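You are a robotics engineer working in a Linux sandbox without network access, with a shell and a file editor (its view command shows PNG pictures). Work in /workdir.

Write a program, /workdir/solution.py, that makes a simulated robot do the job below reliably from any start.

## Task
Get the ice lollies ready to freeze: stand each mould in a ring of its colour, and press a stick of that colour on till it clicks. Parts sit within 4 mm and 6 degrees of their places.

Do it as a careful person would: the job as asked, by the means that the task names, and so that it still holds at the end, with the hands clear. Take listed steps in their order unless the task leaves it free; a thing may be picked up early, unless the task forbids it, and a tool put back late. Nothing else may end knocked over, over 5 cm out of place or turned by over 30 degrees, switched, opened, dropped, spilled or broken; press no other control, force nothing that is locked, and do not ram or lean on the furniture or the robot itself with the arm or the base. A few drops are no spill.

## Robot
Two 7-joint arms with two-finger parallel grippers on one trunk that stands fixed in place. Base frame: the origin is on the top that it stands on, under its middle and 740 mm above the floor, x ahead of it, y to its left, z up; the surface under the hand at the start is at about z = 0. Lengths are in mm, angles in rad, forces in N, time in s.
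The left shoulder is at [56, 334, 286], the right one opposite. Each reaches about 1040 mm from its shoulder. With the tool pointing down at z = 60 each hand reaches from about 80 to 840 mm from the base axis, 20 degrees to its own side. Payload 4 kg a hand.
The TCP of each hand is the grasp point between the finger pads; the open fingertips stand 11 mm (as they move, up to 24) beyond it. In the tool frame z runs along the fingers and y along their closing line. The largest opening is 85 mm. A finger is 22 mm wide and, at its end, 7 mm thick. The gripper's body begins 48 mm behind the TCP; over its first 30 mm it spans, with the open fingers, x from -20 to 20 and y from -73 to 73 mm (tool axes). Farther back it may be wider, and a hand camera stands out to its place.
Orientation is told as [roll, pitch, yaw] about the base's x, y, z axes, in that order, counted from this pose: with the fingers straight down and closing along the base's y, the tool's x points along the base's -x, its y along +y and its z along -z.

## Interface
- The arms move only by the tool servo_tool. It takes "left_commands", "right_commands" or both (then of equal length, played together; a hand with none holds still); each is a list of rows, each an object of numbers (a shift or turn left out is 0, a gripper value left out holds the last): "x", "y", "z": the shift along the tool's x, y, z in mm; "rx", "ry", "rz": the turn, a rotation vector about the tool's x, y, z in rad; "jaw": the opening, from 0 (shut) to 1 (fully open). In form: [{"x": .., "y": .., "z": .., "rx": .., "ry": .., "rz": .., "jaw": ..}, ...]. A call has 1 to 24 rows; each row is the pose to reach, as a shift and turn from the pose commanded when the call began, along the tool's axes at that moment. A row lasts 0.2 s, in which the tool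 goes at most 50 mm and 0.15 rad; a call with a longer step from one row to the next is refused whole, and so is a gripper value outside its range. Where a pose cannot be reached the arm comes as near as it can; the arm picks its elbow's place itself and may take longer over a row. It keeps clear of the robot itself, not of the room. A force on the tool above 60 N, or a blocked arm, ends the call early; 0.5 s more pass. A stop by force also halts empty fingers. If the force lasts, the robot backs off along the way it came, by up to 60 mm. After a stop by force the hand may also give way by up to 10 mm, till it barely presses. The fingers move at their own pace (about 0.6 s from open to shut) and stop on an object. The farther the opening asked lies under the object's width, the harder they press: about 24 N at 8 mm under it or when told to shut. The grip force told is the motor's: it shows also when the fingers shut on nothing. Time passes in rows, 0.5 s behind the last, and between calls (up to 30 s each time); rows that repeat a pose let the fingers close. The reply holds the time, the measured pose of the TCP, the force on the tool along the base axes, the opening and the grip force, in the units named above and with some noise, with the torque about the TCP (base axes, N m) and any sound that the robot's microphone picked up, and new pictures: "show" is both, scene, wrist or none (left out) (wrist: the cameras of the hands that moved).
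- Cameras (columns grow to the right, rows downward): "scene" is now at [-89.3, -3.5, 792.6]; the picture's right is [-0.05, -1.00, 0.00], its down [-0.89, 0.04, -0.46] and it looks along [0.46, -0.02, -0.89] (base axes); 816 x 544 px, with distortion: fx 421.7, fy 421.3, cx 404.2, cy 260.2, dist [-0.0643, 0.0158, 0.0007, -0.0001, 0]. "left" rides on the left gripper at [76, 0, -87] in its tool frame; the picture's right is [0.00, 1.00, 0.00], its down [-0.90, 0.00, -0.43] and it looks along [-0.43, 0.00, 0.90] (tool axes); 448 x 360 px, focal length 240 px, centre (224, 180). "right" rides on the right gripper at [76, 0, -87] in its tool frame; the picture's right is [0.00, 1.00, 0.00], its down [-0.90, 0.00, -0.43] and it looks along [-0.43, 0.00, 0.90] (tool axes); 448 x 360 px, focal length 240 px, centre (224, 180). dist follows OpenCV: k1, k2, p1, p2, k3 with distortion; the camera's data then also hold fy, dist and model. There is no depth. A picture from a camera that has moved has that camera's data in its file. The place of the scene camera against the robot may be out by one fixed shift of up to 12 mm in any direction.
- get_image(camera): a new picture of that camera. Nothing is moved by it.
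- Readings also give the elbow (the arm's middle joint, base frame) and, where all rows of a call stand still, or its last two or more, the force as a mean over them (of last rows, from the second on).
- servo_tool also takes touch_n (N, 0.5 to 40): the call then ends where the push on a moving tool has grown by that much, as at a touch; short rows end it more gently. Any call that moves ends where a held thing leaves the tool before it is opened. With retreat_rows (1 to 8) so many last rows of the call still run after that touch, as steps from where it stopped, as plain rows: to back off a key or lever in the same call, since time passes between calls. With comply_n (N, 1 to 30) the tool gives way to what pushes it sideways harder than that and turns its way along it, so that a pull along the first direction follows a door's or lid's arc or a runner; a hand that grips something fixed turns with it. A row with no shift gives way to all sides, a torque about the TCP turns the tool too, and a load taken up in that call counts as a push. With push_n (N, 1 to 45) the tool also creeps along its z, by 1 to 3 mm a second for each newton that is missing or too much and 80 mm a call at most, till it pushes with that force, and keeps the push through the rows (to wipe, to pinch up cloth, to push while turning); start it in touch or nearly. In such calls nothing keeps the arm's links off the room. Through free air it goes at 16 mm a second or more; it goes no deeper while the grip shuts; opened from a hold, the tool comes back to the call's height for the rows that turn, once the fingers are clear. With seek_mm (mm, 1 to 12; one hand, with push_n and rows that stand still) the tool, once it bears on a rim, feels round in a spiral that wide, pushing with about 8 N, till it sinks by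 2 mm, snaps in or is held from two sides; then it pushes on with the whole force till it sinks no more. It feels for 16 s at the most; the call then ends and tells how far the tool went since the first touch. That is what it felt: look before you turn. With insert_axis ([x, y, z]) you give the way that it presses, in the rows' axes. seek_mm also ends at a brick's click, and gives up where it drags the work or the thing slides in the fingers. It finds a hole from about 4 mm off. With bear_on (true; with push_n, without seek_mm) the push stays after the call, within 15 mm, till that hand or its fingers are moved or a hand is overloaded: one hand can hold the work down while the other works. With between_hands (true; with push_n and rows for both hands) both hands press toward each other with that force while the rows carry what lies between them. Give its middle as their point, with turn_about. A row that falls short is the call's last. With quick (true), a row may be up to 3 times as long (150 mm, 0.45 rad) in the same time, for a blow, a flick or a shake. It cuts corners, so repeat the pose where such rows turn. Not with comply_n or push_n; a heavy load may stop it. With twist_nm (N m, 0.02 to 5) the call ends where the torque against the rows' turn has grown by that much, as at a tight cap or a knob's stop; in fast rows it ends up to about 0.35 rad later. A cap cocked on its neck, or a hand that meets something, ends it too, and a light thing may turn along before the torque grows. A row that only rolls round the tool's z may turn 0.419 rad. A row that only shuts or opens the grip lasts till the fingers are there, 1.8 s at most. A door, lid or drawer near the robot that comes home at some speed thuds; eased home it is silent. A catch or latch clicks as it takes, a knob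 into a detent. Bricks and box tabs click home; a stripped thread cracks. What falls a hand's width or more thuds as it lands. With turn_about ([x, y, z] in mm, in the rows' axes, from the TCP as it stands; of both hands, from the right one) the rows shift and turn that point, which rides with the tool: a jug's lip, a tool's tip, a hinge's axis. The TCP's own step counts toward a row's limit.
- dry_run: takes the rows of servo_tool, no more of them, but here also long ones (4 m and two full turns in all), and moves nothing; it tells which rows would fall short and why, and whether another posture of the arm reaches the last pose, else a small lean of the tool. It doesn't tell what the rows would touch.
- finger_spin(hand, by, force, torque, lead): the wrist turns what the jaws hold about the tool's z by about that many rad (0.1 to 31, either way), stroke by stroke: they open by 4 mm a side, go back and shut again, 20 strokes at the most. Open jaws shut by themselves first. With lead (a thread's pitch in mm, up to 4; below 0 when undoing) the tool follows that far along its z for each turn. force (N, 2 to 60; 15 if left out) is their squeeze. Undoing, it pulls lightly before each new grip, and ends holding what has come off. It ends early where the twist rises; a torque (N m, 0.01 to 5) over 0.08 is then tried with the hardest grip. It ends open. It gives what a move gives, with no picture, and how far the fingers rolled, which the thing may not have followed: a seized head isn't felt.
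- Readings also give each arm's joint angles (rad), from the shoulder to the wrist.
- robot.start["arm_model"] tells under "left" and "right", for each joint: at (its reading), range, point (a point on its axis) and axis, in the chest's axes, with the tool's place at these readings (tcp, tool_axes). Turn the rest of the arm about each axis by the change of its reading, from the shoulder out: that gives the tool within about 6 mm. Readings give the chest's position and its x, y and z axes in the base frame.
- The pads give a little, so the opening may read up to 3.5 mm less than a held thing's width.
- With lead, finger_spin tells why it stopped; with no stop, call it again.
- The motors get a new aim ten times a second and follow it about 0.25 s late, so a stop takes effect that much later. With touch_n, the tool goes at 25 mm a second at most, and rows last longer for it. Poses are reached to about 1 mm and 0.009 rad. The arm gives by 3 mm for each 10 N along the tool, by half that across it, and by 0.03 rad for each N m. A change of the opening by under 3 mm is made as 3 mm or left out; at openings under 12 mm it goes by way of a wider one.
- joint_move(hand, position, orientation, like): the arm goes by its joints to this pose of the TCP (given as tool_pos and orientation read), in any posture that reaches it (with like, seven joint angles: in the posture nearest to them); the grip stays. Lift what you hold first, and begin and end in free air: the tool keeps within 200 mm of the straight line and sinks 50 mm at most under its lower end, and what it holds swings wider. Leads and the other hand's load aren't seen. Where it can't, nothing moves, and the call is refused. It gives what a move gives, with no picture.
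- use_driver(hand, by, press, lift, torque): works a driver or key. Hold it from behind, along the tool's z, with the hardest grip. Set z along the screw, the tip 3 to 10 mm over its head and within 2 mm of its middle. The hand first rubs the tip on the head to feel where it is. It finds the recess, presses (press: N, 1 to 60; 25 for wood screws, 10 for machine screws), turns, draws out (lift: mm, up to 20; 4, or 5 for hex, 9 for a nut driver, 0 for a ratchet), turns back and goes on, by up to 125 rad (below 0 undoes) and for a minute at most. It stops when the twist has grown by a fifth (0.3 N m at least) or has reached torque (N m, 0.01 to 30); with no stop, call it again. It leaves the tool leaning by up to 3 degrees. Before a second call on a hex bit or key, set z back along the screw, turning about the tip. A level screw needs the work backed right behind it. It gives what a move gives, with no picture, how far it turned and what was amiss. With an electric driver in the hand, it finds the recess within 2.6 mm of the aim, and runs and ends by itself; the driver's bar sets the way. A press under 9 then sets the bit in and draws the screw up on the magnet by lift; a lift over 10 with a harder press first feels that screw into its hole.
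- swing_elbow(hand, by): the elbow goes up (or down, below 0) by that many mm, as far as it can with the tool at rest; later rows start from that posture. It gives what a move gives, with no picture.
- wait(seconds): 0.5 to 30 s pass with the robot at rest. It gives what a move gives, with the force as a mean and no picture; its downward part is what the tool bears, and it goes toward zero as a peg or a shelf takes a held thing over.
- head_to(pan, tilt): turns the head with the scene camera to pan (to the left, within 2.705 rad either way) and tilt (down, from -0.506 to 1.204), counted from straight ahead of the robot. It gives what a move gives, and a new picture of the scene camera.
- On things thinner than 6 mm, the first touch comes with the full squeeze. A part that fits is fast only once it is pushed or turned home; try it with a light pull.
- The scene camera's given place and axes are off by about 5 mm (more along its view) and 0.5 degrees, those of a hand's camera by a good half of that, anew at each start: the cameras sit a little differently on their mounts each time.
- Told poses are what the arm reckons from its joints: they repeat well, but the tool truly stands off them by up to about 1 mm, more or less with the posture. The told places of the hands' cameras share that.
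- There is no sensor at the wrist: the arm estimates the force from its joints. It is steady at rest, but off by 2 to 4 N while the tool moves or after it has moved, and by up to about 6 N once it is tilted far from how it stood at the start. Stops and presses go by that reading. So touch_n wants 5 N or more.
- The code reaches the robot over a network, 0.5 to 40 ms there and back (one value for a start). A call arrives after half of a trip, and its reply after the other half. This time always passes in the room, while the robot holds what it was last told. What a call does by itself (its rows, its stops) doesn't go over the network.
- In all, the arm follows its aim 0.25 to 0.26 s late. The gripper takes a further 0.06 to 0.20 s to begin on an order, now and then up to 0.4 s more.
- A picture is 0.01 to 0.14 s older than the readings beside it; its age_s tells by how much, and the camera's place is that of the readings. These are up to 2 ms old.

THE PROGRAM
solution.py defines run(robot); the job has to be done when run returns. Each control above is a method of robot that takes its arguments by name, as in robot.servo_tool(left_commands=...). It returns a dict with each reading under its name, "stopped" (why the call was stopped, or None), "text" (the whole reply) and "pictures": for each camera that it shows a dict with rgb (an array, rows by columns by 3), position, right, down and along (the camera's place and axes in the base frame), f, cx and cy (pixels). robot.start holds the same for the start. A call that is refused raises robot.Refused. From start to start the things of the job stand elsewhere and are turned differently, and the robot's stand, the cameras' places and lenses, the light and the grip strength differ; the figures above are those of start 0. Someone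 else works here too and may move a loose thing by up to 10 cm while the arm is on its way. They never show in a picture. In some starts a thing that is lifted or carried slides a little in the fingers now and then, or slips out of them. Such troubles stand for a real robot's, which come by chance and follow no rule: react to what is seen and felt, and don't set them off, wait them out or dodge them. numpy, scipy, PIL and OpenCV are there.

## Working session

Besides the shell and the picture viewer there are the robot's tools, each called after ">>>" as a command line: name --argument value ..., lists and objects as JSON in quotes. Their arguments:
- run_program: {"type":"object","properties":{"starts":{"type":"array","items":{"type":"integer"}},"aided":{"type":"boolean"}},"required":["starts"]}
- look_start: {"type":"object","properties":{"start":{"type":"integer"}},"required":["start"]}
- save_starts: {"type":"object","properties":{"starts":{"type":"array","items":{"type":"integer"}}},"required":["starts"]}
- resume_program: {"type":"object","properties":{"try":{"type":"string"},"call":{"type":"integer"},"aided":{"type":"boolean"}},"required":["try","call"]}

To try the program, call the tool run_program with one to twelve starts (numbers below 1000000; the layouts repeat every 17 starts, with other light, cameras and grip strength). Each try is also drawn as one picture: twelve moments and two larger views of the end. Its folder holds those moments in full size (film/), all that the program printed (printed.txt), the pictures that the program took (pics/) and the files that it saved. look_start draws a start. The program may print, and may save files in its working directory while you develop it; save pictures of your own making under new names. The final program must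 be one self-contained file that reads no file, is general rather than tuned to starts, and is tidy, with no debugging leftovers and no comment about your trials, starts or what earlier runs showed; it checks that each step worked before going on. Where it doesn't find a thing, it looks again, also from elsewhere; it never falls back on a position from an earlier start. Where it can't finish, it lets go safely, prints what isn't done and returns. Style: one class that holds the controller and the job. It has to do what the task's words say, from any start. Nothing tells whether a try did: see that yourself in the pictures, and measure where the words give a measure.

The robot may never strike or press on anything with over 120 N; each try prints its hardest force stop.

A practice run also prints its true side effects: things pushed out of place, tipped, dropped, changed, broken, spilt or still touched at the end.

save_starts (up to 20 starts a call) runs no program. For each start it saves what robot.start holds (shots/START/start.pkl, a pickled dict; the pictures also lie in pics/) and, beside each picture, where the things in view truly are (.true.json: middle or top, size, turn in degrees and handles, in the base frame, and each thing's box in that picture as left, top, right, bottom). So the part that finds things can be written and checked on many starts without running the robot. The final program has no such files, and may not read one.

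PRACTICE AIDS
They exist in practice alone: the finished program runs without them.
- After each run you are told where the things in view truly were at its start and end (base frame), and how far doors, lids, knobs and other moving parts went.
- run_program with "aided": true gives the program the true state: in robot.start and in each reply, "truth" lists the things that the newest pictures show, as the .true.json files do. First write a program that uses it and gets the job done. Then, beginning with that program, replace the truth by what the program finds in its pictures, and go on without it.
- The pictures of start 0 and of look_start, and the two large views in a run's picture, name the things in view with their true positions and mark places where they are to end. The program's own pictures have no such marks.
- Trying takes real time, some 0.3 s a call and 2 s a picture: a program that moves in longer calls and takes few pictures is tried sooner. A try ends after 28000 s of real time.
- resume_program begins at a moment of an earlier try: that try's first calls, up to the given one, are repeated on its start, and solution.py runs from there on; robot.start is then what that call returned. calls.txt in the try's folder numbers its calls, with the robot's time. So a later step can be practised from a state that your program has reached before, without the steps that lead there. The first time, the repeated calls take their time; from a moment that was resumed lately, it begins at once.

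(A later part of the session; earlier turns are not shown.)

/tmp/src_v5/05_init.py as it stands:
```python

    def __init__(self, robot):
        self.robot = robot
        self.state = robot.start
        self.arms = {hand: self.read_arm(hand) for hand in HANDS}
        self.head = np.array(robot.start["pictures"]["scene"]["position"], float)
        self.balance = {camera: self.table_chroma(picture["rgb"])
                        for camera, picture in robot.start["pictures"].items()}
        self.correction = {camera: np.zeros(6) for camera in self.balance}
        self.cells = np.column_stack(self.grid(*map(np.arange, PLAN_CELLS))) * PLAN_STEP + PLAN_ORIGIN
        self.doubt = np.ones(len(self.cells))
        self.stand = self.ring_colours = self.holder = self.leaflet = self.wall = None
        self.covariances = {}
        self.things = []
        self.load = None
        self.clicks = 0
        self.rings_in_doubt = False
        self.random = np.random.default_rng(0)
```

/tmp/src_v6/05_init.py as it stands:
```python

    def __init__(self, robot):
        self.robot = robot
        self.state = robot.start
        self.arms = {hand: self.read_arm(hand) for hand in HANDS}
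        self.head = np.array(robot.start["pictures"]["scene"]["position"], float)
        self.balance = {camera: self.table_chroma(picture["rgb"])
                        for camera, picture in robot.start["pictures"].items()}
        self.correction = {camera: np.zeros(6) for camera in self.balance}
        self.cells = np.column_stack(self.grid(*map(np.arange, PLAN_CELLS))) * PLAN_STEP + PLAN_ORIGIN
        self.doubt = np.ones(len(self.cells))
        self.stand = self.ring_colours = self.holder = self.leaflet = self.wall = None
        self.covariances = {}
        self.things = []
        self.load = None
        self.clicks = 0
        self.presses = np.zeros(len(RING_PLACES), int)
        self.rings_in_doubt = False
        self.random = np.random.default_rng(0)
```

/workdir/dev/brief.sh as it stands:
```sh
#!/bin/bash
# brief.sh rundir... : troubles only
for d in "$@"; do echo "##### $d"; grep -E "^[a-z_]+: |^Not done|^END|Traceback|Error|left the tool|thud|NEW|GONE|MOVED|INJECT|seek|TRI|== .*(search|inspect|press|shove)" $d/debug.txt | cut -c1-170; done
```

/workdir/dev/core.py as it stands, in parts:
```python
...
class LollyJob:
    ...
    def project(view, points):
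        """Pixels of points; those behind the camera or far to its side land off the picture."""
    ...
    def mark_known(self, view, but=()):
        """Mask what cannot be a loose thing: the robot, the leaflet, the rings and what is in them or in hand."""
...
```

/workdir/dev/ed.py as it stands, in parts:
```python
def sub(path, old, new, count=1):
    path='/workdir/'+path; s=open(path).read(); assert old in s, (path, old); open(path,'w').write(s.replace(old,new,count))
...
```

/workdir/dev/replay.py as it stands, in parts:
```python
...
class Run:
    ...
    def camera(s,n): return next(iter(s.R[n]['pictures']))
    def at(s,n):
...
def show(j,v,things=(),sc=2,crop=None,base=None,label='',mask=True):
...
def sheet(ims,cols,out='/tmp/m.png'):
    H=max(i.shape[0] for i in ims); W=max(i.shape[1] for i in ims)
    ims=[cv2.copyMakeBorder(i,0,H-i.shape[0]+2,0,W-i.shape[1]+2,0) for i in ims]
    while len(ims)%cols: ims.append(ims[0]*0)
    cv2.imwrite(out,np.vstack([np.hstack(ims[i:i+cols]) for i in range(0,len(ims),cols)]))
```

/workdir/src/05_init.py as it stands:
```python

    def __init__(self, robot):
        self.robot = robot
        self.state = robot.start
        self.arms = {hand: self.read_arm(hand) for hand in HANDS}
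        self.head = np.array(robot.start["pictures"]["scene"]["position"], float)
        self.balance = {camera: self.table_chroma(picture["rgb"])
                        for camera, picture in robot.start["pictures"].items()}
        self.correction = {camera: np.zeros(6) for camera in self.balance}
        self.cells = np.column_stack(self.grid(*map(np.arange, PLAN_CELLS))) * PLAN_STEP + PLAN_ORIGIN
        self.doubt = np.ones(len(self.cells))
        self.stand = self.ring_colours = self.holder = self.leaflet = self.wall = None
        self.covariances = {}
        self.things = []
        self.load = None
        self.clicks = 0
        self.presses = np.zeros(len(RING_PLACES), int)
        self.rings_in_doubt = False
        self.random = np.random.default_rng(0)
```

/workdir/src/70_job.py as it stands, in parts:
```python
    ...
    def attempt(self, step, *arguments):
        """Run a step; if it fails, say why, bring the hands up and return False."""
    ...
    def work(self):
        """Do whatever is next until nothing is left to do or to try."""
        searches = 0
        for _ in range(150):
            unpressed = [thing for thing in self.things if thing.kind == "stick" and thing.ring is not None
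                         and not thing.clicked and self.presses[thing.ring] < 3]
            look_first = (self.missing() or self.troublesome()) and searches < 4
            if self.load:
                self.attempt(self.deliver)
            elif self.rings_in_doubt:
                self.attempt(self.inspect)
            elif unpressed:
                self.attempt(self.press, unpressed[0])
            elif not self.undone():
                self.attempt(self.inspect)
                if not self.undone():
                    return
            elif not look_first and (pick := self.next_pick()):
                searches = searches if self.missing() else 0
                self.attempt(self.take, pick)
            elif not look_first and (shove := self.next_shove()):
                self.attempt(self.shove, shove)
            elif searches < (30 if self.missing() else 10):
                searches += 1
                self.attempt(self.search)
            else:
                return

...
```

>>> run_program --starts '[122,125,126,128,130,131,132,133]' --aided true

```text
start 122: the program ran to its end; ended at 752 s after 446 calls; force stops 0; side effects: none; picture: runs/020_start122/film.png
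truly, at the start (base frame, mm): lolly stand middle [300.0, 50.0, 25.0], turned -90.0 degrees; green lolly mould middle [416.0, 151.0, 40.0], turned 91.0 degrees; purple lolly mould middle [154.0, 334.0, 40.0], turned -30.0 degrees; orange lolly mould middle [238.0, 357.0, 40.0], turned -178.0 degrees; orange lolly mould middle [154.0, 137.0, 40.0], turned -119.0 degrees; green lolly mould middle [424.0, 229.0, 40.0], turned -44.0 degrees; purple lolly mould middle [352.0, 288.0, 40.0], turned 25.0 degrees; green lolly stick middle [433.0, -81.0, 23.0], turned -112.0 degrees; purple lolly stick middle [531.0, -152.0, 23.0], turned -143.0 degrees; orange lolly stick middle [253.0, -151.0, 56.0], turned -88.0 degrees; orange lolly stick middle [101.0, -157.0, 23.0], turned -142.0 degrees; green lolly stick middle [473.0, -346.0, 23.0], turned -149.0 degrees; purple lolly stick middle [256.0, -215.0, 56.0], turned -88.0 degrees; stick holder middle [291.0, -214.0, 30.0], turned -88.0 degrees; leaflet middle [607.0, 134.0, 133.0], turned -84.0 degrees
truly, at the end (base frame, mm): lolly stand middle [300.0, 50.0, 25.0], turned -90.0 degrees; green lolly mould middle [265.0, 120.0, 45.0], turned 75.0 degrees; purple lolly mould middle [265.0, 50.0, 45.0], turned -166.0 degrees; orange lolly mould middle [265.0, -19.0, 45.0], turned -178.0 degrees; orange lolly mould middle [335.0, 120.0, 45.0], turned -163.0 degrees; green lolly mould middle [336.0, 51.0, 45.0], turned -74.0 degrees; purple lolly mould middle [336.0, -20.0, 45.0], turned -20.0 degrees; green lolly stick middle [265.0, 120.0, 74.0], turned -31.0 degrees; purple lolly stick middle [265.0, 50.0, 74.0], turned -155.0 degrees; orange lolly stick middle [265.0, -19.0, 74.0], turned -73.0 degrees; orange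 lolly stick middle [335.0, 120.0, 74.0], turned 61.0 degrees; green lolly stick middle [336.0, 51.0, 74.0], turned -42.0 degrees; purple lolly stick middle [336.0, -20.0, 74.0], turned 42.0 degrees
END t 752 calls 446 pics 119 real 801 cpu 136

start 125: the program ran to its end; ended at 854 s after 480 calls; force stops 0; side effects: none; picture: runs/020_start125/film.png
truly, at the start (base frame, mm): lolly stand middle [220.0, 128.0, 25.0], turned -102.0 degrees; green lolly mould middle [488.0, 417.0, 40.0], turned 88.0 degrees; purple lolly mould middle [213.0, 342.0, 40.0], turned 103.0 degrees; orange lolly mould middle [450.0, 208.0, 40.0], turned -32.0 degrees; orange lolly mould middle [409.0, 489.0, 40.0], turned 70.0 degrees; green lolly mould middle [354.0, 317.0, 40.0], turned 150.0 degrees; purple lolly mould middle [416.0, 332.0, 40.0], turned 88.0 degrees; green lolly stick middle [185.0, -69.0, 23.0], turned -148.0 degrees; purple lolly stick middle [434.0, 50.0, 23.0], turned 16.0 degrees; orange lolly stick middle [305.0, -141.0, 56.0], turned -90.0 degrees; orange lolly stick middle [172.0, -258.0, 23.0], turned -133.0 degrees; green lolly stick middle [492.0, -39.0, 23.0], turned 174.0 degrees; purple lolly stick middle [511.0, -269.0, 23.0], turned 74.0 degrees; stick holder middle [340.0, -205.0, 30.0], turned -90.0 degrees; leaflet middle [660.0, 43.0, 133.0], turned -90.0 degrees
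truly, at the end (base frame, mm): lolly stand middle [220.0, 128.0, 25.0], turned -102.0 degrees; green lolly mould middle [200.0, 203.0, 45.0], turned 145.0 degrees; purple lolly mould middle [187.0, 136.0, 45.0], turned 103.0 degrees; orange lolly mould middle [268.0, 191.0, 45.0], turned -32.0 degrees; orange lolly mould middle [171.0, 66.0, 45.0], turned -20.0 degrees; green lolly mould middle [254.0, 122.0, 45.0], turned 120.0 degrees; purple lolly mould middle [240.0, 52.0, 45.0], turned 27.0 degrees; green lolly stick middle [200.0, 203.0, 74.0], turned 51.0 degrees; purple lolly stick middle [240.0, 52.0, 74.0], turned 28.0 degrees; orange lolly stick middle [268.0, 191.0, 74.0], turned 47.0 degrees; orange lolly stick middle [171.0, 66.0, 74.0], turned 33.0 degrees; green lolly stick middle [254.0, 122.0, 74.0], turned -168.0 degrees; purple lolly stick middle [187.0, 136.0, 74.0], turned 90.0 degrees
END t 854 calls 480 pics 120 real 864 cpu 150

start 126: the program ran to its end; ended at 1295 s after 661 calls; force stops 0; side effects: none; picture: runs/020_start126/film.png
truly, at the start (base frame, mm): lolly stand middle [435.0, -167.0, 25.0], turned 174.0 degrees; green lolly mould middle [209.0, -216.0, 40.0], turned 35.0 degrees; purple lolly mould middle [371.0, 10.0, 40.0], turned 123.0 degrees; orange lolly mould middle [155.0, -110.0, 40.0], turned -4.0 degrees; orange lolly mould middle [482.0, 232.0, 40.0], turned 34.0 degrees; green lolly mould middle [238.0, 84.0, 40.0], turned 150.0 degrees; purple lolly mould middle [497.0, 46.0, 40.0], turned -172.0 degrees; purple lolly stick middle [517.0, -484.0, 23.0], turned -21.0 degrees; orange lolly stick middle [115.0, -205.0, 23.0], turned -100.0 degrees; orange lolly stick middle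 [308.0, -336.0, 23.0], turned 159.0 degrees; purple lolly stick middle [470.0, -342.0, 23.0], turned -161.0 degrees; stick holder middle [340.0, -470.0, 30.0], turned -90.0 degrees; leaflet middle [666.0, -163.0, 133.0], turned -90.0 degrees
truly, at the end (base frame, mm): lolly stand middle [435.0, -167.0, 25.0], turned 174.0 degrees; green lolly mould middle [492.0, -157.0, 65.0], turned 114.0 degrees; purple lolly mould middle [362.0, -196.0, 45.0], turned 91.0 degrees; orange lolly mould middle [368.0, -125.0, 45.0], turned -47.0 degrees; orange lolly mould middle [500.0, -209.0, 45.0], turned 2.0 degrees; green lolly mould middle [432.0, -201.0, 45.0], turned 105.0 degrees; purple lolly mould middle [438.0, -133.0, 45.0], turned 173.0 degrees; green lolly stick middle [432.0, -201.0, 74.0], turned -104.0 degrees; purple lolly stick middle [438.0, -133.0, 74.0], turned -88.0 degrees; orange lolly stick middle [369.0, -125.0, 74.0], turned 180.0 degrees; orange lolly stick middle [500.0, -209.0, 74.0], turned -61.0 degrees; green lolly stick middle [137.0, -450.0, 23.0], turned 15.0 degrees; purple lolly stick middle [362.0, -196.0, 74.0], turned -77.0 degrees; stick holder middle [340.0, -470.0, 30.0], turned -90.0 degrees
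Not done: one green ring has no mould
END t 1295 calls 661 pics 233 real 1272 cpu 318

start 128: the program ran to its end; ended at 1192 s after 625 calls; force stops 0; side effects: none; picture: runs/020_start128/film.png
truly, at the start (base frame, mm): lolly stand middle [366.0, -29.0, 25.0], turned -83.0 degrees; green lolly mould middle [89.0, 215.0, 40.0], turned -126.0 degrees; purple lolly mould middle [177.0, 121.0, 40.0], turned 29.0 degrees; orange lolly mould middle [246.0, 287.0, 40.0], turned -133.0 degrees; orange lolly mould middle [400.0, 198.0, 40.0], turned -115.0 degrees; green lolly mould middle [158.0, 388.0, 40.0], turned 2.0 degrees; purple lolly mould middle [444.0, 297.0, 40.0], turned 148.0 degrees; green lolly stick middle [467.0, -250.0, 23.0], turned 119.0 degrees; purple lolly stick middle [195.0, -138.0, 23.0], turned 44.0 degrees; orange lolly stick middle [305.0, -206.0, 56.0], turned -90.0 degrees; orange lolly stick middle [228.0, -264.0, 23.0], turned 138.0 degrees; green lolly stick middle [201.0, -25.0, 23.0], turned -58.0 degrees; purple lolly stick middle [161.0, -387.0, 23.0], turned -88.0 degrees; stick holder middle [340.0, -270.0, 30.0], turned -90.0 degrees; leaflet middle [671.0, 21.0, 133.0], turned -100.0 degrees
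truly, at the end (base frame, mm): lolly stand middle [366.0, -29.0, 25.0], turned -83.0 degrees; green lolly mould middle [321.0, 37.0, 45.0], turned -137.0 degrees; purple lolly mould middle [409.0, -95.0, 45.0], turned -11.0 degrees; orange lolly mould middle [340.0, -101.0, 45.0], turned 146.0 degrees; orange lolly mould middle [390.0, 45.0, 45.0], turned -126.0 degrees; green lolly mould middle [400.0, -23.0, 45.0], turned -76.0 degrees; purple lolly mould middle [332.0, -33.0, 45.0], turned 104.0 degrees; green lolly stick middle [321.0, 37.0, 74.0], turned 141.0 degrees; purple lolly stick middle [409.0, -95.0, 74.0], turned 61.0 degrees; orange lolly stick middle [223.0, 59.0, 27.0], turned -22.0 degrees; orange lolly stick middle [340.0, -102.0, 74.0], turned 138.0 degrees; green lolly stick middle [400.0, -23.0, 74.0], turned 60.0 degrees; purple lolly stick middle [332.0, -33.0, 74.0], turned 165.0 degrees
Not done: one orange ring has no mould
END t 1192 calls 625 pics 218 real 1229 cpu 307

start 130: the program ran to its end; ended at 1026 s after 571 calls; force stops 0; side effects: none; picture: runs/020_start130/film.png
truly, at the start (base frame, mm): lolly stand middle [410.0, -51.0, 25.0], turned -169.0 degrees; green lolly mould middle [289.0, 243.0, 40.0], turned 145.0 degrees; purple lolly mould middle [448.0, 309.0, 40.0], turned 174.0 degrees; orange lolly mould middle [192.0, 237.0, 40.0], turned 134.0 degrees; orange lolly mould middle [403.0, 142.0, 40.0], turned 8.0 degrees; green lolly mould middle [314.0, 420.0, 40.0], turned 162.0 degrees; purple lolly mould middle [361.0, 211.0, 40.0], turned -20.0 degrees; green lolly stick middle [186.0, -186.0, 23.0], turned 82.0 degrees; purple lolly stick middle [379.0, -462.0, 23.0], turned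 102.0 degrees; orange lolly stick middle [217.0, 12.0, 23.0], turned -46.0 degrees; orange lolly stick middle [524.0, -361.0, 23.0], turned 170.0 degrees; green lolly stick middle [256.0, -411.0, 23.0], turned 156.0 degrees; purple lolly stick middle [73.0, -183.0, 23.0], turned 17.0 degrees; stick holder middle [340.0, -270.0, 30.0], turned -90.0 degrees; leaflet middle [688.0, 11.0, 133.0], turned -95.0 degrees
truly, at the end (base frame, mm): lolly stand middle [410.0, -51.0, 25.0], turned -169.0 degrees; green lolly mould middle [471.0, -3.0, 45.0], turned 85.0 degrees; purple lolly mould middle [403.0, -15.0, 45.0], turned 127.0 degrees; orange lolly mould middle [334.0, -30.0, 45.0], turned 106.0 degrees; orange lolly mould middle [485.0, -71.0, 45.0], turned -119.0 degrees; green lolly mould middle [415.0, -85.0, 45.0], turned 24.0 degrees; purple lolly mould middle [347.0, -98.0, 45.0], turned 178.0 degrees; green lolly stick middle [415.0, -85.0, 74.0], turned 48.0 degrees; purple lolly stick middle [403.0, -15.0, 74.0], turned -177.0 degrees; orange lolly stick middle [485.0, -71.0, 74.0], turned -75.0 degrees; orange lolly stick middle [334.0, -30.0, 74.0], turned 135.0 degrees; green lolly stick middle [471.0, -3.0, 74.0], turned -165.0 degrees; purple lolly stick middle [347.0, -98.0, 74.0], turned -71.0 degrees
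END t 1026 calls 571 pics 157 real 1049 cpu 192

start 131: the program ran to its end; ended at 1019 s after 593 calls; force stops 0; side effects: none; picture: runs/020_start131/film.png
truly, at the start (base frame, mm): lolly stand middle [458.0, 39.0, 25.0], turned 105.0 degrees; green lolly mould middle [577.0, 245.0, 40.0], turned -137.0 degrees; purple lolly mould middle [233.0, 183.0, 40.0], turned 81.0 degrees; orange lolly mould middle [405.0, 217.0, 40.0], turned 6.0 degrees; orange lolly mould middle [159.0, 281.0, 40.0], turned -114.0 degrees; green lolly mould middle [281.0, 248.0, 40.0], turned -11.0 degrees; purple lolly mould middle [360.0, 398.0, 40.0], turned -139.0 degrees; green lolly stick middle [461.0, -206.0, 23.0], turned -101.0 degrees; purple lolly stick middle [194.0, -127.0, 23.0], turned 51.0 degrees; orange lolly stick middle [209.0, -313.0, 23.0], turned -80.0 degrees; orange lolly stick middle [215.0, -228.0, 23.0], turned 7.0 degrees; green lolly stick middle [292.0, -16.0, 23.0], turned -2.0 degrees; purple lolly stick middle [494.0, -376.0, 23.0], turned -137.0 degrees; stick holder middle [340.0, -270.0, 30.0], turned -90.0 degrees; leaflet middle [683.0, -76.0, 133.0], turned -94.0 degrees
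truly, at the end (base frame, mm): lolly stand middle [458.0, 39.0, 25.0], turned 105.0 degrees; green lolly mould middle [510.0, -18.0, 45.0], turned -167.0 degrees; purple lolly mould middle [406.0, 99.0, 45.0], turned 56.0 degrees; orange lolly mould middle [475.0, 115.0, 45.0], turned -10.0 degrees; orange lolly mould middle [442.0, -38.0, 45.0], turned -179.0 degrees; green lolly mould middle [424.0, 30.0, 45.0], turned -120.0 degrees; purple lolly mould middle [492.0, 50.0, 45.0], turned 66.0 degrees; green lolly stick middle [510.0, -18.0, 74.0], turned -74.0 degrees; purple lolly stick middle [492.0, 50.0, 74.0], turned 169.0 degrees; orange lolly stick middle [442.0, -38.0, 74.0], turned -151.0 degrees; orange lolly stick middle [475.0, 116.0, 74.0], turned 75.0 degrees; green lolly stick middle [424.0, 30.0, 74.0], turned 45.0 degrees; purple lolly stick middle [406.0, 99.0, 74.0], turned -158.0 degrees
END t 1019 calls 593 pics 157 real 1012 cpu 157

start 132: the program ran to its end; ended at 980 s after 561 calls; force stops 0; side effects: none; picture: runs/020_start132/film.png
truly, at the start (base frame, mm): lolly stand middle [356.0, 102.0, 25.0], turned 157.0 degrees; green lolly mould middle [449.0, -203.0, 40.0], turned 70.0 degrees; purple lolly mould middle [370.0, -154.0, 40.0], turned -108.0 degrees; orange lolly mould middle [101.0, -131.0, 40.0], turned 18.0 degrees; orange lolly mould middle [173.0, -13.0, 40.0], turned -37.0 degrees; green lolly mould middle [534.0, 64.0, 40.0], turned -121.0 degrees; purple lolly mould middle [83.0, 84.0, 40.0], turned 142.0 degrees; green lolly stick middle [719.0, -261.0, 23.0], turned 178.0 degrees; purple lolly stick middle [711.0, 116.0, 23.0], turned -117.0 degrees; orange lolly stick middle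 [477.0, -66.0, 23.0], turned 163.0 degrees; orange lolly stick middle [817.0, -157.0, 23.0], turned -109.0 degrees; green lolly stick middle [656.0, 25.0, 56.0], turned 0.0 degrees; purple lolly stick middle [587.0, -209.0, 23.0], turned -108.0 degrees; leaflet middle [478.0, 349.0, 133.0], turned 3.0 degrees; stick holder middle [720.0, -10.0, 30.0], turned 0.0 degrees
truly, at the end (base frame, mm): lolly stand middle [356.0, 102.0, 25.0], turned 158.0 degrees; green lolly mould middle [343.0, 70.0, 45.0], turned 96.0 degrees; purple lolly mould middle [369.0, 134.0, 45.0], turned -18.0 degrees; orange lolly mould middle [304.0, 161.0, 45.0], turned 61.0 degrees; orange lolly mould middle [407.0, 43.0, 45.0], turned -93.0 degrees; green lolly mould middle [433.0, 108.0, 45.0], turned -104.0 degrees; purple lolly mould middle [278.0, 97.0, 45.0], turned 53.0 degrees; green lolly stick middle [343.0, 70.0, 74.0], turned -86.0 degrees; purple lolly stick middle [369.0, 134.0, 74.0], turned -108.0 degrees; orange lolly stick middle [407.0, 43.0, 74.0], turned 168.0 degrees; orange lolly stick middle [304.0, 161.0, 74.0], turned -34.0 degrees; green lolly stick middle [433.0, 108.0, 74.0], turned 2.0 degrees; purple lolly stick middle [278.0, 97.0, 74.0], turned -124.0 degrees
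END t 980 calls 561 pics 149 real 954 cpu 156

start 133: the program ran to its end; ended at 733 s after 445 calls; force stops 0; side effects: none; picture: runs/020_start133/film.png
truly, at the start (base frame, mm): lolly stand middle [347.0, -28.0, 25.0], turned 90.0 degrees; green lolly mould middle [257.0, 137.0, 40.0], turned -64.0 degrees; purple lolly mould middle [262.0, 239.0, 40.0], turned -103.0 degrees; orange lolly mould middle [531.0, 395.0, 40.0], turned -153.0 degrees; orange lolly mould middle [509.0, 7.0, 40.0], turned -54.0 degrees; green lolly mould middle [423.0, 450.0, 40.0], turned 136.0 degrees; purple lolly mould middle [343.0, 146.0, 40.0], turned -98.0 degrees; green lolly stick middle [493.0, -387.0, 23.0], turned -162.0 degrees; purple lolly stick middle [217.0, -374.0, 23.0], turned 169.0 degrees; orange lolly stick middle [194.0, 15.0, 23.0], turned -38.0 degrees; orange lolly stick middle [488.0, -156.0, 23.0], turned 83.0 degrees; green lolly stick middle [211.0, -176.0, 23.0], turned 84.0 degrees; purple lolly stick middle [370.0, -459.0, 23.0], turned -99.0 degrees; stick holder middle [340.0, -270.0, 30.0], turned -90.0 degrees; leaflet middle [683.0, -60.0, 133.0], turned -90.0 degrees
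truly, at the end (base frame, mm): lolly stand middle [347.0, -28.0, 25.0], turned 90.0 degrees; green lolly mould middle [313.0, -27.0, 45.0], turned -41.0 degrees; purple lolly mould middle [382.0, -28.0, 45.0], turned -170.0 degrees; orange lolly mould middle [382.0, 42.0, 45.0], turned 165.0 degrees; orange lolly mould middle [312.0, -97.0, 45.0], turned -85.0 degrees; green lolly mould middle [383.0, -98.0, 45.0], turned 56.0 degrees; purple lolly mould middle [311.0, 42.0, 45.0], turned 94.0 degrees; green lolly stick middle [383.0, -98.0, 74.0], turned -58.0 degrees; purple lolly stick middle [311.0, 42.0, 74.0], turned 87.0 degrees; orange lolly stick middle [312.0, -97.0, 74.0], turned -31.0 degrees; orange lolly stick middle [382.0, 42.0, 74.0], turned -159.0 degrees; green lolly stick middle [313.0, -27.0, 74.0], turned 133.0 degrees; purple lolly stick middle [382.0, -28.0, 74.0], turned 13.0 degrees
END t 733 calls 445 pics 111 real 742 cpu 108
```

```bash
cd /workdir; dev/brief.sh runs/020_start126 runs/020_start128 | grep -v "search $" | cut -c1-170 | head -70; python3 - <<'E'
import cv2,glob,numpy as np
ims=[]
for d in ('020_start126','020_start128'):
    f=sorted(glob.glob(f'/workdir/runs/{d}/pics/*scene.png'),key=lambda f:int(f.split('/')[-1].split('_')[0]))[-1]
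    ims.append(cv2.imread(f))
cv2.imwrite('/tmp/m.png',np.hstack(ims))
E
```

```text
##### runs/020_start126
  #36 left NEW orange mould p[260 605 20] u[-0.93 0.36 0.12] q0.71 g1.9 f0 ERR [-184.5 359.1 -24.5] 83deg
  #44 scene GONE orange mould p[265 600 20] u[-0.99 0.09 0.09] q0.56 g1.9 f0 ERR [-177.4 364.3 -23.4] 85deg
  INJECT over [np.float64(-27.0), np.float64(47.0), 10, -0.11]
    #91 t230 servo_tool r {} p[334.8 -147.0 244.1] F[1.7 -0.9 -1.6] gap 70.3/0  ['heard: thud']
deliver: the purple mould is not in the fingers
== #92 t231 inspect 
  #94 right NEW purple mould p[357 -245 70] u[0.23 -0.97 0.06] q0.87 g1.2 f0 ERR [1.8 0.1 2.8] -0deg
  INJECT over [np.float64(10.0), np.float64(1.0), 10, -0.15]
    #185 t384 servo_tool l {} p[518.0 -138.7 244.7] F[-1.3 1.1 -2.5] gap 70.0/0  ['heard: thud']
deliver: the green mould is not in the fingers
== #186 t385 inspect 
  #205 right NEW green stick p[125 -452 23] u[-0.96 -0.27 0.00] q0.92 g2.0 f0 ERR [-1.0 0.7 -0.1] -0deg
  #214 right NEW green mould p[463 -180 74] u[0.10 0.68 0.72] q0.82 g0.8 f0 LEAN ERR [28.1 -5.2 0.4] 43deg
  #239 left stand MOVED [2.35 -1.01 0.00] standERR [1.8 -0.8] 0.4
  #272 right NEW purple stick p[497 -536 23] u[-0.96 0.29 0.01] q0.91 g0.8 f0 ERR [0.2 0.2 -0.2] -2deg
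  #272 right GONE purple stick p[506 -479 23] u[-0.93 0.36 0.00] q0.94 g0.9 f1 ERR [8.3 57.3 -0.1] -1deg
take: the purple stick is not where it was
  INJECT over [np.float64(-1.0), np.float64(-41.0), 10, 0.01]
    #288 t565 servo_tool r {} p[441.0 -183.6 274.8] F[0.8 0.1 -1.2] gap 69.7/0  ['heard: thud']
deliver: the purple stick is not in the fingers
== #290 t568 inspect 
  #296 TRI NEW purple stick p[460 -107 73] u[0.06 0.99 0.12] q0.89 g0.4 f0 LEAN ERR [-0.5 0.2 0.7] -0deg
  #296 TRI GONE green mould p[463 -180 74] u[0.10 0.68 0.72] q0.82 g0.8 f0 LEAN ERR [28.1 -5.2 0.4] 43deg
deliver: the hand's goal has moved
Not done: one green ring has no mould
END t 1295 calls 661 pics 233 real 1272 cpu 318
##### runs/020_start128
  #18 left NEW green mould p[158 389 80] u[-0.00 -0.00 1.00] q0.92 g1.2 f0 ERR [-0.1 0.5 -0.0] 0deg
    #81 t140 servo_tool r {} p[409.3 -94.3 155.8] F[1.3 -0.2 1.0] gap 28.1/0 stopped in row 4 (right hand): the held thing left the tool; the commanded pose is now the me
deliver: the purple mould is not in the fingers
== #81 t140 inspect 
  #87 TRI GONE orange stick p[306 -206 68] u[-0.00 0.00 1.00] q0.65 g1.0 f0 ERR [0.6 -0.5 0.3] 0deg
  #100 scene NEW orange stick p[305 -208 68] u[0.00 -0.00 1.00] q0.92 g2.4 f0 ERR [-0.0 -2.1 0.5] 0deg
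    #114 t222 servo_tool r {} p[246.2 286.3 227.6] F[0.1 -0.5 1.9] gap 28.1/0 stopped in row 6 (right hand): the held thing left the tool; the commanded pose is now the m
take: the orange mould is not in the fingers
  #118 scene NEW orange mould p[229 414 20] u[-0.11 0.99 0.11] q0.88 g2.6 f0 ERR [-2.0 -1.1 -1.3] -1deg
  INJECT over [np.float64(5.0), np.float64(-15.0), 10, 0.14]
    #133 t258 servo_tool r {} p[406.0 -39.0 243.9] F[-1.0 0.7 0.0] gap 70.0/0  ['heard: thud']
deliver: the green mould is not in the fingers
== #134 t259 inspect 
  #136 right NEW green stick p[376 36 72] u[0.29 -0.90 0.31] q0.72 g1.4 f0 ERR [172.0 71.0 45.4] -18deg
  #138 left NEW green stick p[367 -15 72] u[0.67 0.67 0.32] q0.91 g1.1 f0 ERR [158.3 2.7 45.3] -19deg
  #141 right NEW green stick p[412 -15 72] u[-0.79 0.53 0.31] q0.93 g1.3 f0 ERR [220.1 4.2 45.5] -18deg
  #141 TRI GONE orange stick p[306 -207 68] u[-0.00 0.00 1.00] q0.90 g1.0 f0 ERR [0.9 -1.2 0.4] 0deg
  #141 TRI GONE green stick p[376 36 72] u[0.29 -0.90 0.31] q0.72 g1.4 f0 ERR [172.0 71.0 45.4] -18deg
  #141 TRI GONE green stick p[367 -15 72] u[0.67 0.67 0.32] q0.91 g1.1 f0 ERR [158.3 2.7 45.3] -19deg
  #141 TRI GONE green stick p[412 -15 72] u[-0.79 0.53 0.31] q0.93 g1.3 f0 ERR [220.1 4.2 45.5] -18deg
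  #144 right NEW orange mould p[404 -775 20] u[-0.84 -0.54 0.11] q0.75 g1.8 f0 ERR [48.0 -798.7 -29.2] 83deg
  #145 scene NEW orange stick p[305 -208 68] u[0.00 -0.00 1.00] q0.92 g2.4 f0 ERR [0.0 -2.3 0.5] 0deg
  #147 right GONE orange mould p[404 -775 20] u[-0.84 -0.54 0.11] q0.75 g1.8 f0 ERR [48.0 -798.7 -29.2] 83deg
  #158 left NEW green mould p[382 21 93] u[-0.28 0.62 0.74] q0.91 g1.1 f0 LEAN ERR [-0.7 3.7 -9.2] 2deg
  INJECT over [np.float64(-56.0), np.float64(55.0), 10, 0.08]
deliver: the green mould is not in the fingers
== #198 t393 inspect 
  #202 left GONE purple stick p[161 -377 23] u[-0.06 1.00 -0.01] q0.82 g2.0 f0 ERR [0.2 -1.5 0.0] 1deg
  #208 scene NEW green mould p[461 39 70] u[0.99 0.11 0.11] q0.90 g2.5 f0 ERR [24.5 -0.2 -34.2] -2deg
  #208 scene NEW purple stick p[162 -378 23] u[-0.06 1.00 0.00] q0.85 g2.5 f0 ERR [1.3 -2.5 -0.0] -0deg
  #212 left GONE purple stick p[161 -375 23] u[-0.06 1.00 -0.00] q0.83 g2.3 f0 ERR [0.5 1.0 -0.0] 0deg
  #216 TRI GONE orange stick p[306 -207 68] u[0.00 0.00 1.00] q0.79 g0.3 f0 ERR [0.8 -0.6 0.0] 0deg
  #216 TRI GONE green mould p[418 45 70] u[1.00 0.06 0.07] q0.74 g1.1 f0 ERR [-18.6 7.9 -32.5] 0deg
  #217 scene NEW green mould p[461 39 70] u[0.99 0.11 0.11] q0.89 g2.5 f0 ERR [24.5 -0.2 -34.0] -2deg
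  #217 scene NEW purple stick p[161 -378 23] u[-0.05 1.00 -0.00] q0.85 g2.5 f0 ERR [0.8 -3.0 0.0] 0deg
  #217 scene NEW orange stick p[305 -208 68] u[0.00 -0.00 1.00] q0.92 g2.4 f0 ERR [-0.0 -2.2 0.5] 0deg
take: the green mould is not where it was
  #247 left NEW green mould p[445 66 67] u[0.99 0.07 0.14] q0.72 g1.2 f0 LEAN ERR [8.2 28.1 -38.5] -4deg
  #247 left GONE green stick p[405 36 64] u[-0.00 -0.00 1.00] q0.74 g1.1 f1 ERR [204.1 61.1 29.5] -90deg
  #262 left GONE green mould p[432 60 81] u[0.85 0.43 -0.30] q0.77 g1.0 f1 LEAN ERR [0.5 7.8 -7.1] 21deg
take: the green mould is not where it was
  INJECT over [np.float64(-13.0), np.float64(1.0), 10, -0.18]
```

View /tmp/m.png

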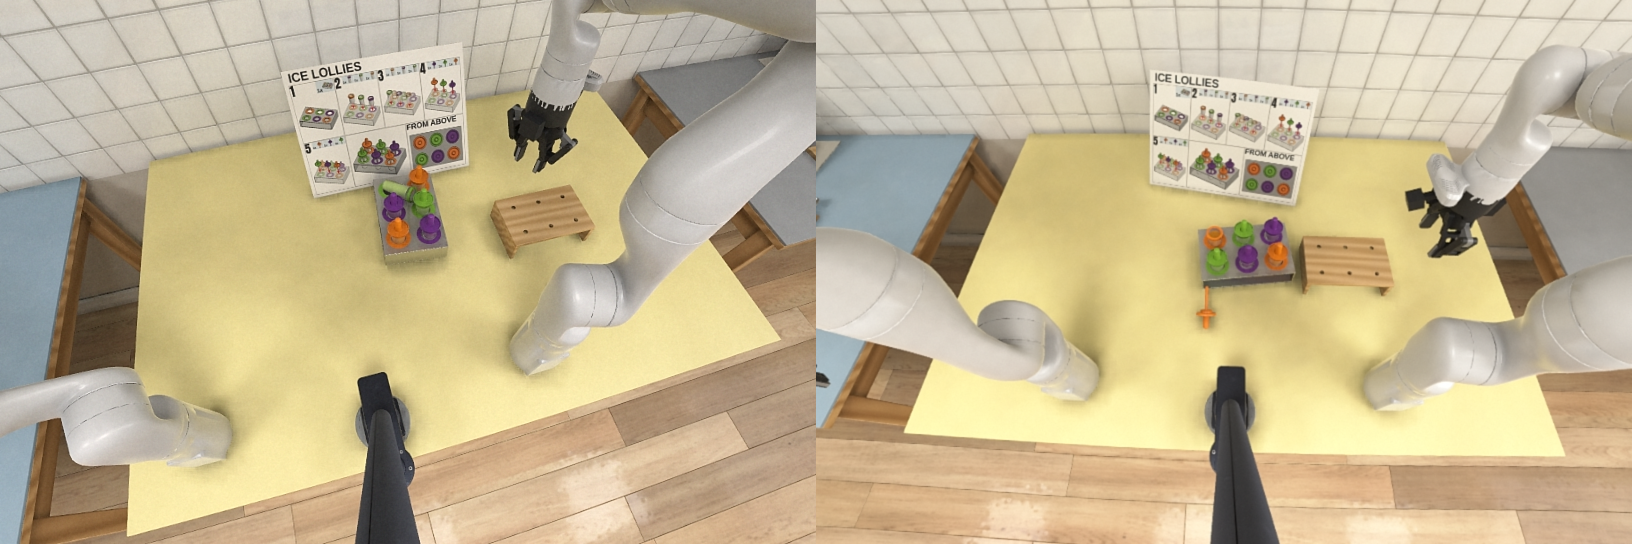

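```bash
cd /workdir; dev/full.sh runs/020_start128 255 640 | grep -E "NEW|GONE|reads|^==|^[a-z]+:|pick|sorted|INJECT" | cut -c1-150 | awk '!/search $/' | head -120; sed -n 140,260p src/30_things.py
```

```text
== #255 t529 take 
  pick left rim b60 gap 58 roll 0.24 cl 2.1 cost 19.4 green mould p[432 60 81] u[0.85 0.43 -0.30] q0.77 g1.0 f0 LEAN ERR [0.5 7.8 -7.1] 21deg
  #262 left GONE green mould p[432 60 81] u[0.85 0.43 -0.30] q0.77 g1.0 f1 LEAN ERR [0.5 7.8 -7.1] 21deg
take: the green mould is not where it was
== #263 t542 take 
  pick left handle b0 gap 36 roll 0.00 cl 2.7 cost 4.5 orange stick p[306 -205 68] u[0.00 -0.00 1.00] q0.59 g1.1 f0 ERR [0.6 1.4 0.3] 0deg
== #274 t563 deliver 
  #276 ring 3 reads None
  INJECT over [np.float64(-13.0), np.float64(1.0), 10, -0.18]
deliver: the orange stick is not in the fingers
== #280 t573 inspect 
  #282 left GONE purple stick p[160 -374 23] u[-0.05 1.00 -0.00] q0.87 g1.7 f0 ERR [-0.2 1.4 -0.3] 0deg
  #282 ring 0 reads None
  #282 ring 1 reads None
  #282 ring 2 reads None
  #282 ring 3 reads None
  #282 ring 4 reads 1
  #282 ring 5 reads None
  #284 left NEW orange stick p[214 60 22] u[-0.88 0.01 -0.47] q0.90 g1.2 f0 ERR [0.7 0.8 0.9] 0deg
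  #284 ring 0 reads 1
  #284 ring 1 reads None
  #284 ring 2 reads None
  #284 ring 3 reads None
  #284 ring 5 reads 1
  #286 ring 1 reads 0
  #286 ring 2 reads None
  #286 ring 3 reads 1
  #286 sorted 3 views at [366 -28 2] in 6.3 s
== #286 t588 take 
  pick right handle b-45 gap 36 roll -0.00 cl 1.7 cost 10.0 green stick p[476 -262 22] u[0.42 -0.91 0.03] q0.69 g1.2 f0 ERR [3.9 -1.2 -1.0] -2deg
== #297 t615 deliver 
  #301 ring 5 reads 1
  #304 ring 5 reads None
  #309 ring 5 reads 2
  #311 scene NEW purple stick p[161 -378 23] u[-0.05 1.00 -0.00] q0.85 g2.5 f0 ERR [0.8 -2.4 0.0] 0deg
== #311 t639 take 
  pick left handle b-85 gap 36 roll -0.00 cl 2.0 cost 20.5 purple stick p[186 -146 22] u[-0.71 -0.70 0.00] q0.88 g1.2 f0 ERR [-0.8 -0.3 -0.8] -0deg
== #324 t665 deliver 
  #327 ring 0 reads None
  #330 ring 0 reads None
  #335 ring 0 reads 2
  #337 scene NEW green mould p[457 42 70] u[0.98 0.14 0.10] q0.91 g2.5 f0 ERR [23.9 0.3 -33.9] -2deg
== #337 t685 take 
  pick left rim b60 gap 58 roll 0.00 cl 3.5 cost 10.7 green mould p[457 42 70] u[0.98 0.14 0.10] q0.91 g2.5 f0 ERR [23.9 0.3 -33.9] -2deg
take: the green mould is not where it was
== #340 t692 take 
  pick left blade b85 gap 24 roll 0.00 cl 1.7 cost 31.1 orange stick p[237 -272 23] u[0.74 -0.68 -0.01] q0.91 g0.9 f0 ERR [0.9 -0.5 -0.3] 0deg
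== #350 t709 deliver 
== #357 t724 take 
  pick left rim b60 gap 58 roll 0.00 cl 3.3 cost 22.8 green mould p[455 43 70] u[0.98 0.17 0.09] q0.81 g2.5 f1 ERR [22.2 0.7 -33.6] -1deg
take: the green mould is not where it was
== #360 t730 take 
  pick right handle b-45 gap 36 roll 0.00 cl 1.6 cost 10.1 orange stick p[100 -145 23] u[1.00 -0.01 -0.00] q0.94 g0.9 f0 ERR [0.4 0.0 -0.0] 0deg
== #371 t749 deliver 
  #374 ring 3 reads None
  #377 ring 3 reads 1
  #382 ring 3 reads 2
== #384 t767 take 
  pick left handle b-60 gap 24 roll 0.48 cl 0.9 cost 31.8 purple stick p[160 -376 23] u[-0.05 1.00 -0.01] q0.87 g1.2 f0 ERR [-0.6 -0.1 -0.0] 0deg
== #395 t788 deliver 
  #399 ring 4 reads None
  #402 left GONE green stick p[401 37 64] u[0.00 -0.00 1.00] q0.73 g1.1 f2 ERR [79.9 -0.2 -21.5] 0deg
  #402 ring 4 reads 1
  #407 ring 4 reads None
  #419 left NEW green mould p[443 50 79] u[0.98 0.16 -0.11] q0.77 g1.1 f0 LEAN ERR [9.7 7.9 -16.3] 10deg
  #428 sorted 4 views at [435 80] in 3.3 s
== #429 t850 take 
  pick left rim b60 gap 58 roll 0.25 cl 5.8 cost 12.5 green mould p[434 40 101] u[0.99 0.12 0.03] q0.91 g0.3 f0 LEAN ERR [0.1 -0.4 -0.1] 2deg
== #439 t868 deliver 
  #441 ring 1 reads None
  #444 ring 1 reads None
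  #450 ring 1 reads None
== #452 t888 take 
  pick left handle b85 gap 36 roll 0.00 cl 1.2 cost 24.8 green stick p[194 -15 22] u[-0.53 0.85 0.00] q0.89 g0.3 f0 ERR [-0.9 -0.1 -1.1] -0deg
  #455 left NEW orange stick p[464 32 22] u[-0.90 0.26 0.36] q0.78 g1.7 f0 ERR [134.1 130.6 -56.1] 69deg
== #462 t907 deliver 
  #465 ring 1 reads None
  #468 ring 1 reads None
  #473 ring 1 reads 2
  #481 right GONE orange stick p[464 32 22] u[-0.90 0.26 0.36] q0.78 g1.7 f0 ERR [134.1 130.6 -56.1] 69deg
  #483 right NEW orange mould p[390 43 85] u[0.00 0.00 1.00] q0.91 g1.0 f0 ERR [0.3 -1.5 -0.0] 0deg
  #491 sorted 4 views at [464 32 22] in 3.1 s
== #492 t957 take 
  pick left rim b-15 gap 58 roll 0.00 cl 1.6 cost 6.8 orange mould p[390 45 85] u[-0.00 0.00 1.00] q0.88 g0.3 f0 ERR [0.4 -0.5 0.0] 0deg
take: the orange mould is not where it was
== #495 t964 take 
  pick left rim b-15 gap 58 roll 0.00 cl 1.5 cost 19.4 orange mould p[390 45 85] u[-0.00 0.00 1.00] q0.88 g0.3 f1 ERR [0.4 -0.5 0.0] 0deg
take: the orange mould is not where it was
  #510 sorted 4 views at [390 45 85] in 3.1 s
== #511 t989 take 
  pick right rim b-15 gap 58 roll 0.00 cl 1.6 cost 32.4 orange mould p[390 45 85] u[0.00 0.00 1.00] q0.81 g0.3 f2 ERR [0.3 -0.0 0.0] 0deg
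take: the orange mould is not where it was
== #516 t1004 take 
  pick right rim b0 gap 58 roll 0.00 cl 1.2 cost 37.4 orange mould p[390 45 85] u[0.00 0.00 1.00] q0.81 g0.3 f3 ERR [0.3 -0.0 0.0] 0deg
take: the orange mould is not where it was
  #555 sorted 4 views at [285 -665] in 4.7 s
== #623 t1183 park ['left']
== #624 t1189 park ['right']
                    if thing is None or any(np.linalg.norm(thing.p - other.p) < 20 for other in found):
                        untried &= ~blob
                    else:
                        self.explain(view, thing)
                        found.append(thing)
        return found

    def carve(self, views, colour, voxels):
        """Votes of several views on each voxel: up to 1 for an unknown thing of a colour, down to -1 for none."""
        votes = np.zeros(len(voxels))
        for view in views:
            empty = (1 - view.maps["pale " + colour]) * (1 - view.hidden[colour])
            vote = self.sample(view.unexplained[colour] - 2 * empty, self.project(view, voxels))
            votes += vote * self.in_front(view, voxels) / len(views)
        votes = np.where(voxels[:, 2] < self.floor_under(voxels), -1.0, np.maximum(votes, -1.0))
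        return votes * (self.to_cylinders(voxels, self.cylinders(self.things)) > 0)

    def backing(self, kind, p, u, voxels, votes):
        """The mean vote inside a solid in n poses."""
        probes = np.array([(0.7 * min(radii) * np.cos(angle), 0.7 * min(radii) * np.sin(angle), station)
                           for low, high, *radii in COLOURED[kind] for station in np.arange(low + 2.5, high, 7.0)
                           for angle in station + np.arange(0, 2 * np.pi, 13 / min(radii))])
        side = self.unit(np.cross(u, [0.31, 0.83, 0.47]))
        points = p[:, None] + probes @ np.stack([side, np.cross(u, side), u], 1)
        return map_coordinates(votes.reshape(VOXELS), ((points - voxels[0]) / VOXEL).T, order=1, cval=-1.0).mean(0)

    def climb(self, kind, voxels, votes):
        """A few distinct poses of a solid that have the most backing, climbed to from random ones."""
        u = self.unit(self.random.normal(size=(20000, 3)))
        stations = self.random.choice([part[end] for part in COLOURED[kind] for end in (0, 1)], (len(u), 1))
        p = self.random.choice(voxels[votes > 0.4], len(u)) - stations * u
        backing = self.backing(kind, p, u, voxels, votes)
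        p, u, backing = (part[np.argsort(-backing)[:300]] for part in (p, u, backing))
        for spread in np.geomspace(5.0, 0.7, 60):
            shift, swing = self.random.normal(0, spread, (2, *p.shape))
            new_p, new_u = p + shift, self.unit(u + swing / 30)
            new_backing = self.backing(kind, new_p, new_u, voxels, votes)
            better = new_backing > backing
            p[better], u[better], backing[better] = new_p[better], new_u[better], new_backing[better]
        for _ in range(8):
            best = backing.argmax()
            yield p[best], u[best]
            backing[(u @ u[best] > 0.9) & (np.linalg.norm(p - p[best], axis=1) < 12)] = -np.inf

    def triangulate(self, views, spot, colour):
        """The thing near a spot, however it lies, that explains a colour left over in several views; or None."""
        voxels = VOXEL * np.column_stack(self.grid(*map(np.arange, VOXELS)))
        voxels[:, :2] += spot[:2] - voxels[-1, :2] / 2
        votes, guesses = self.carve(views, colour, voxels), []
        for kind in KINDS:
            if self.at_large(kind, colour) and np.count_nonzero(votes > 0.4) > 20:
                for p, u in self.climb(kind, voxels, votes):
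                    thing = self.refit(views, SimpleNamespace(kind=kind, colour=colour, p=p, u=u, leaning=True), 5.0)
                    backing = self.backing(kind, thing.p[None], thing.u[None], voxels, votes)[0]
                    if thing.quality > 0.78 and thing.sight > 0.25 and backing > 0.05:
                        guesses.append((thing.quality + backing, thing))
        return max(guesses, key=lambda guess: guess[0], default=(0, None))[1]
```

```bash
cd /workdir; python3 - <<'E'
import sys; sys.path.insert(0,'/workdir/dev')
from ed import *
sub('src/70_job.py','''                searches += 1
                self.attempt(self.search)
''','''                searches += 1
                self.attempt(self.search)
                self.rings_in_doubt |= searches % 5 == 0
''')
E
dev/build.sh debug; grep -n "rings_in_doubt" src/05_init.py; dev/full.sh runs/020_start126 186 700 | grep -E "sorted|reads" | cut -c1-100 | head -40 | tr '\n' ';'; cat > /tmp/a.py <<'E'
import sys; sys.path.insert(0,'dev')
from replay import *
np.set_printoptions(precision=2,suppress=True,linewidth=200)
r=Run('020_start126')
ims=[]
for n in [n for n in r.views if (186<=n<=194 or 290<=n<=296 or n>400)]:
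    if r.camera(n)=='scene': continue
    j,v,T=r.at(n)
    c=np.array([492,-157,65.]); x,y=j.project(v,c)
    if not(30<x<420 and 30<y<260): continue
    j.mark_known(v)
    ims.append(show(j,v,[],sc=2,crop=(c,70),label=f'{n} {v.camera}',mask=False))
    ims.append(show(j,v,[],sc=2,crop=(c,70),base=v.maps['pale green']*.5+.5*v.unexplained['green'],mask=False))
    if len(ims)>=24: break
print([x for x in T if 'green lolly mould' in x['name']])
sheet(ims,6)
E
python3 /tmp/a.py
```

```text
18:        self.rings_in_doubt = False
  #188 ring 0 reads 0;  #188 ring 1 reads 1;  #188 ring 2 reads 1;  #188 ring 3 reads 1;  #188 ring 4 reads 1;  #188 ring 5 reads None;  #190 ring 5 reads None;  #192 ring 5 reads None;  #192 sorted 3 views at [435 -167 3] in 4.8 s;  #205 ring 5 reads None;  #208 ring 5 reads None;  #214 ring 5 reads None;  #231 ring 2 reads None;  #234 ring 2 reads 1;  #239 ring 2 reads None;  #254 ring 5 reads None;  #257 ring 5 reads 1;  #262 ring 5 reads 2;  #286 ring 1 reads None;  #292 ring 0 reads 0;  #292 ring 1 reads None;  #292 ring 2 reads 2;  #292 ring 3 reads 1;  #292 ring 4 reads 1;  #292 ring 5 reads 2;  #294 ring 1 reads None;  #296 ring 1 reads 1;  #296 sorted 3 views at [435 -167 3] in 5.9 s;  #307 sorted 4 views at [480 -155] in 5.3 s;  #317 sorted 4 views at [355 465] in 4.0 s;  #328 sorted 4 views at [580 565] in 4.1 s;  #343 ring 1 reads None;  #346 ring 1 reads 1;  #351 ring 1 reads None;  #366 ring 4 reads None;  #369 ring 4 reads None;  #374 ring 4 reads None;  #415 ring 3 reads 1;  #418 ring 3 reads None;  #421 ring 3 reads 1;[{'name': 'green lolly mould', 'centre': [492.0, -157.0, 65.0], 'size': [39.0, 39.0, 80.0], 'yaw': 114.0, 'tilt': 84, 'foot_top_z': [38.0, 93.0]}, {'name': 'green lolly mould', 'centre': [432.0, -201.0, 45.0], 'size':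 [39.0, 39.0, 80.0], 'yaw': 105.0, 'tilt': 0, 'foot_top_z': [5.0, 85.0]}]
```

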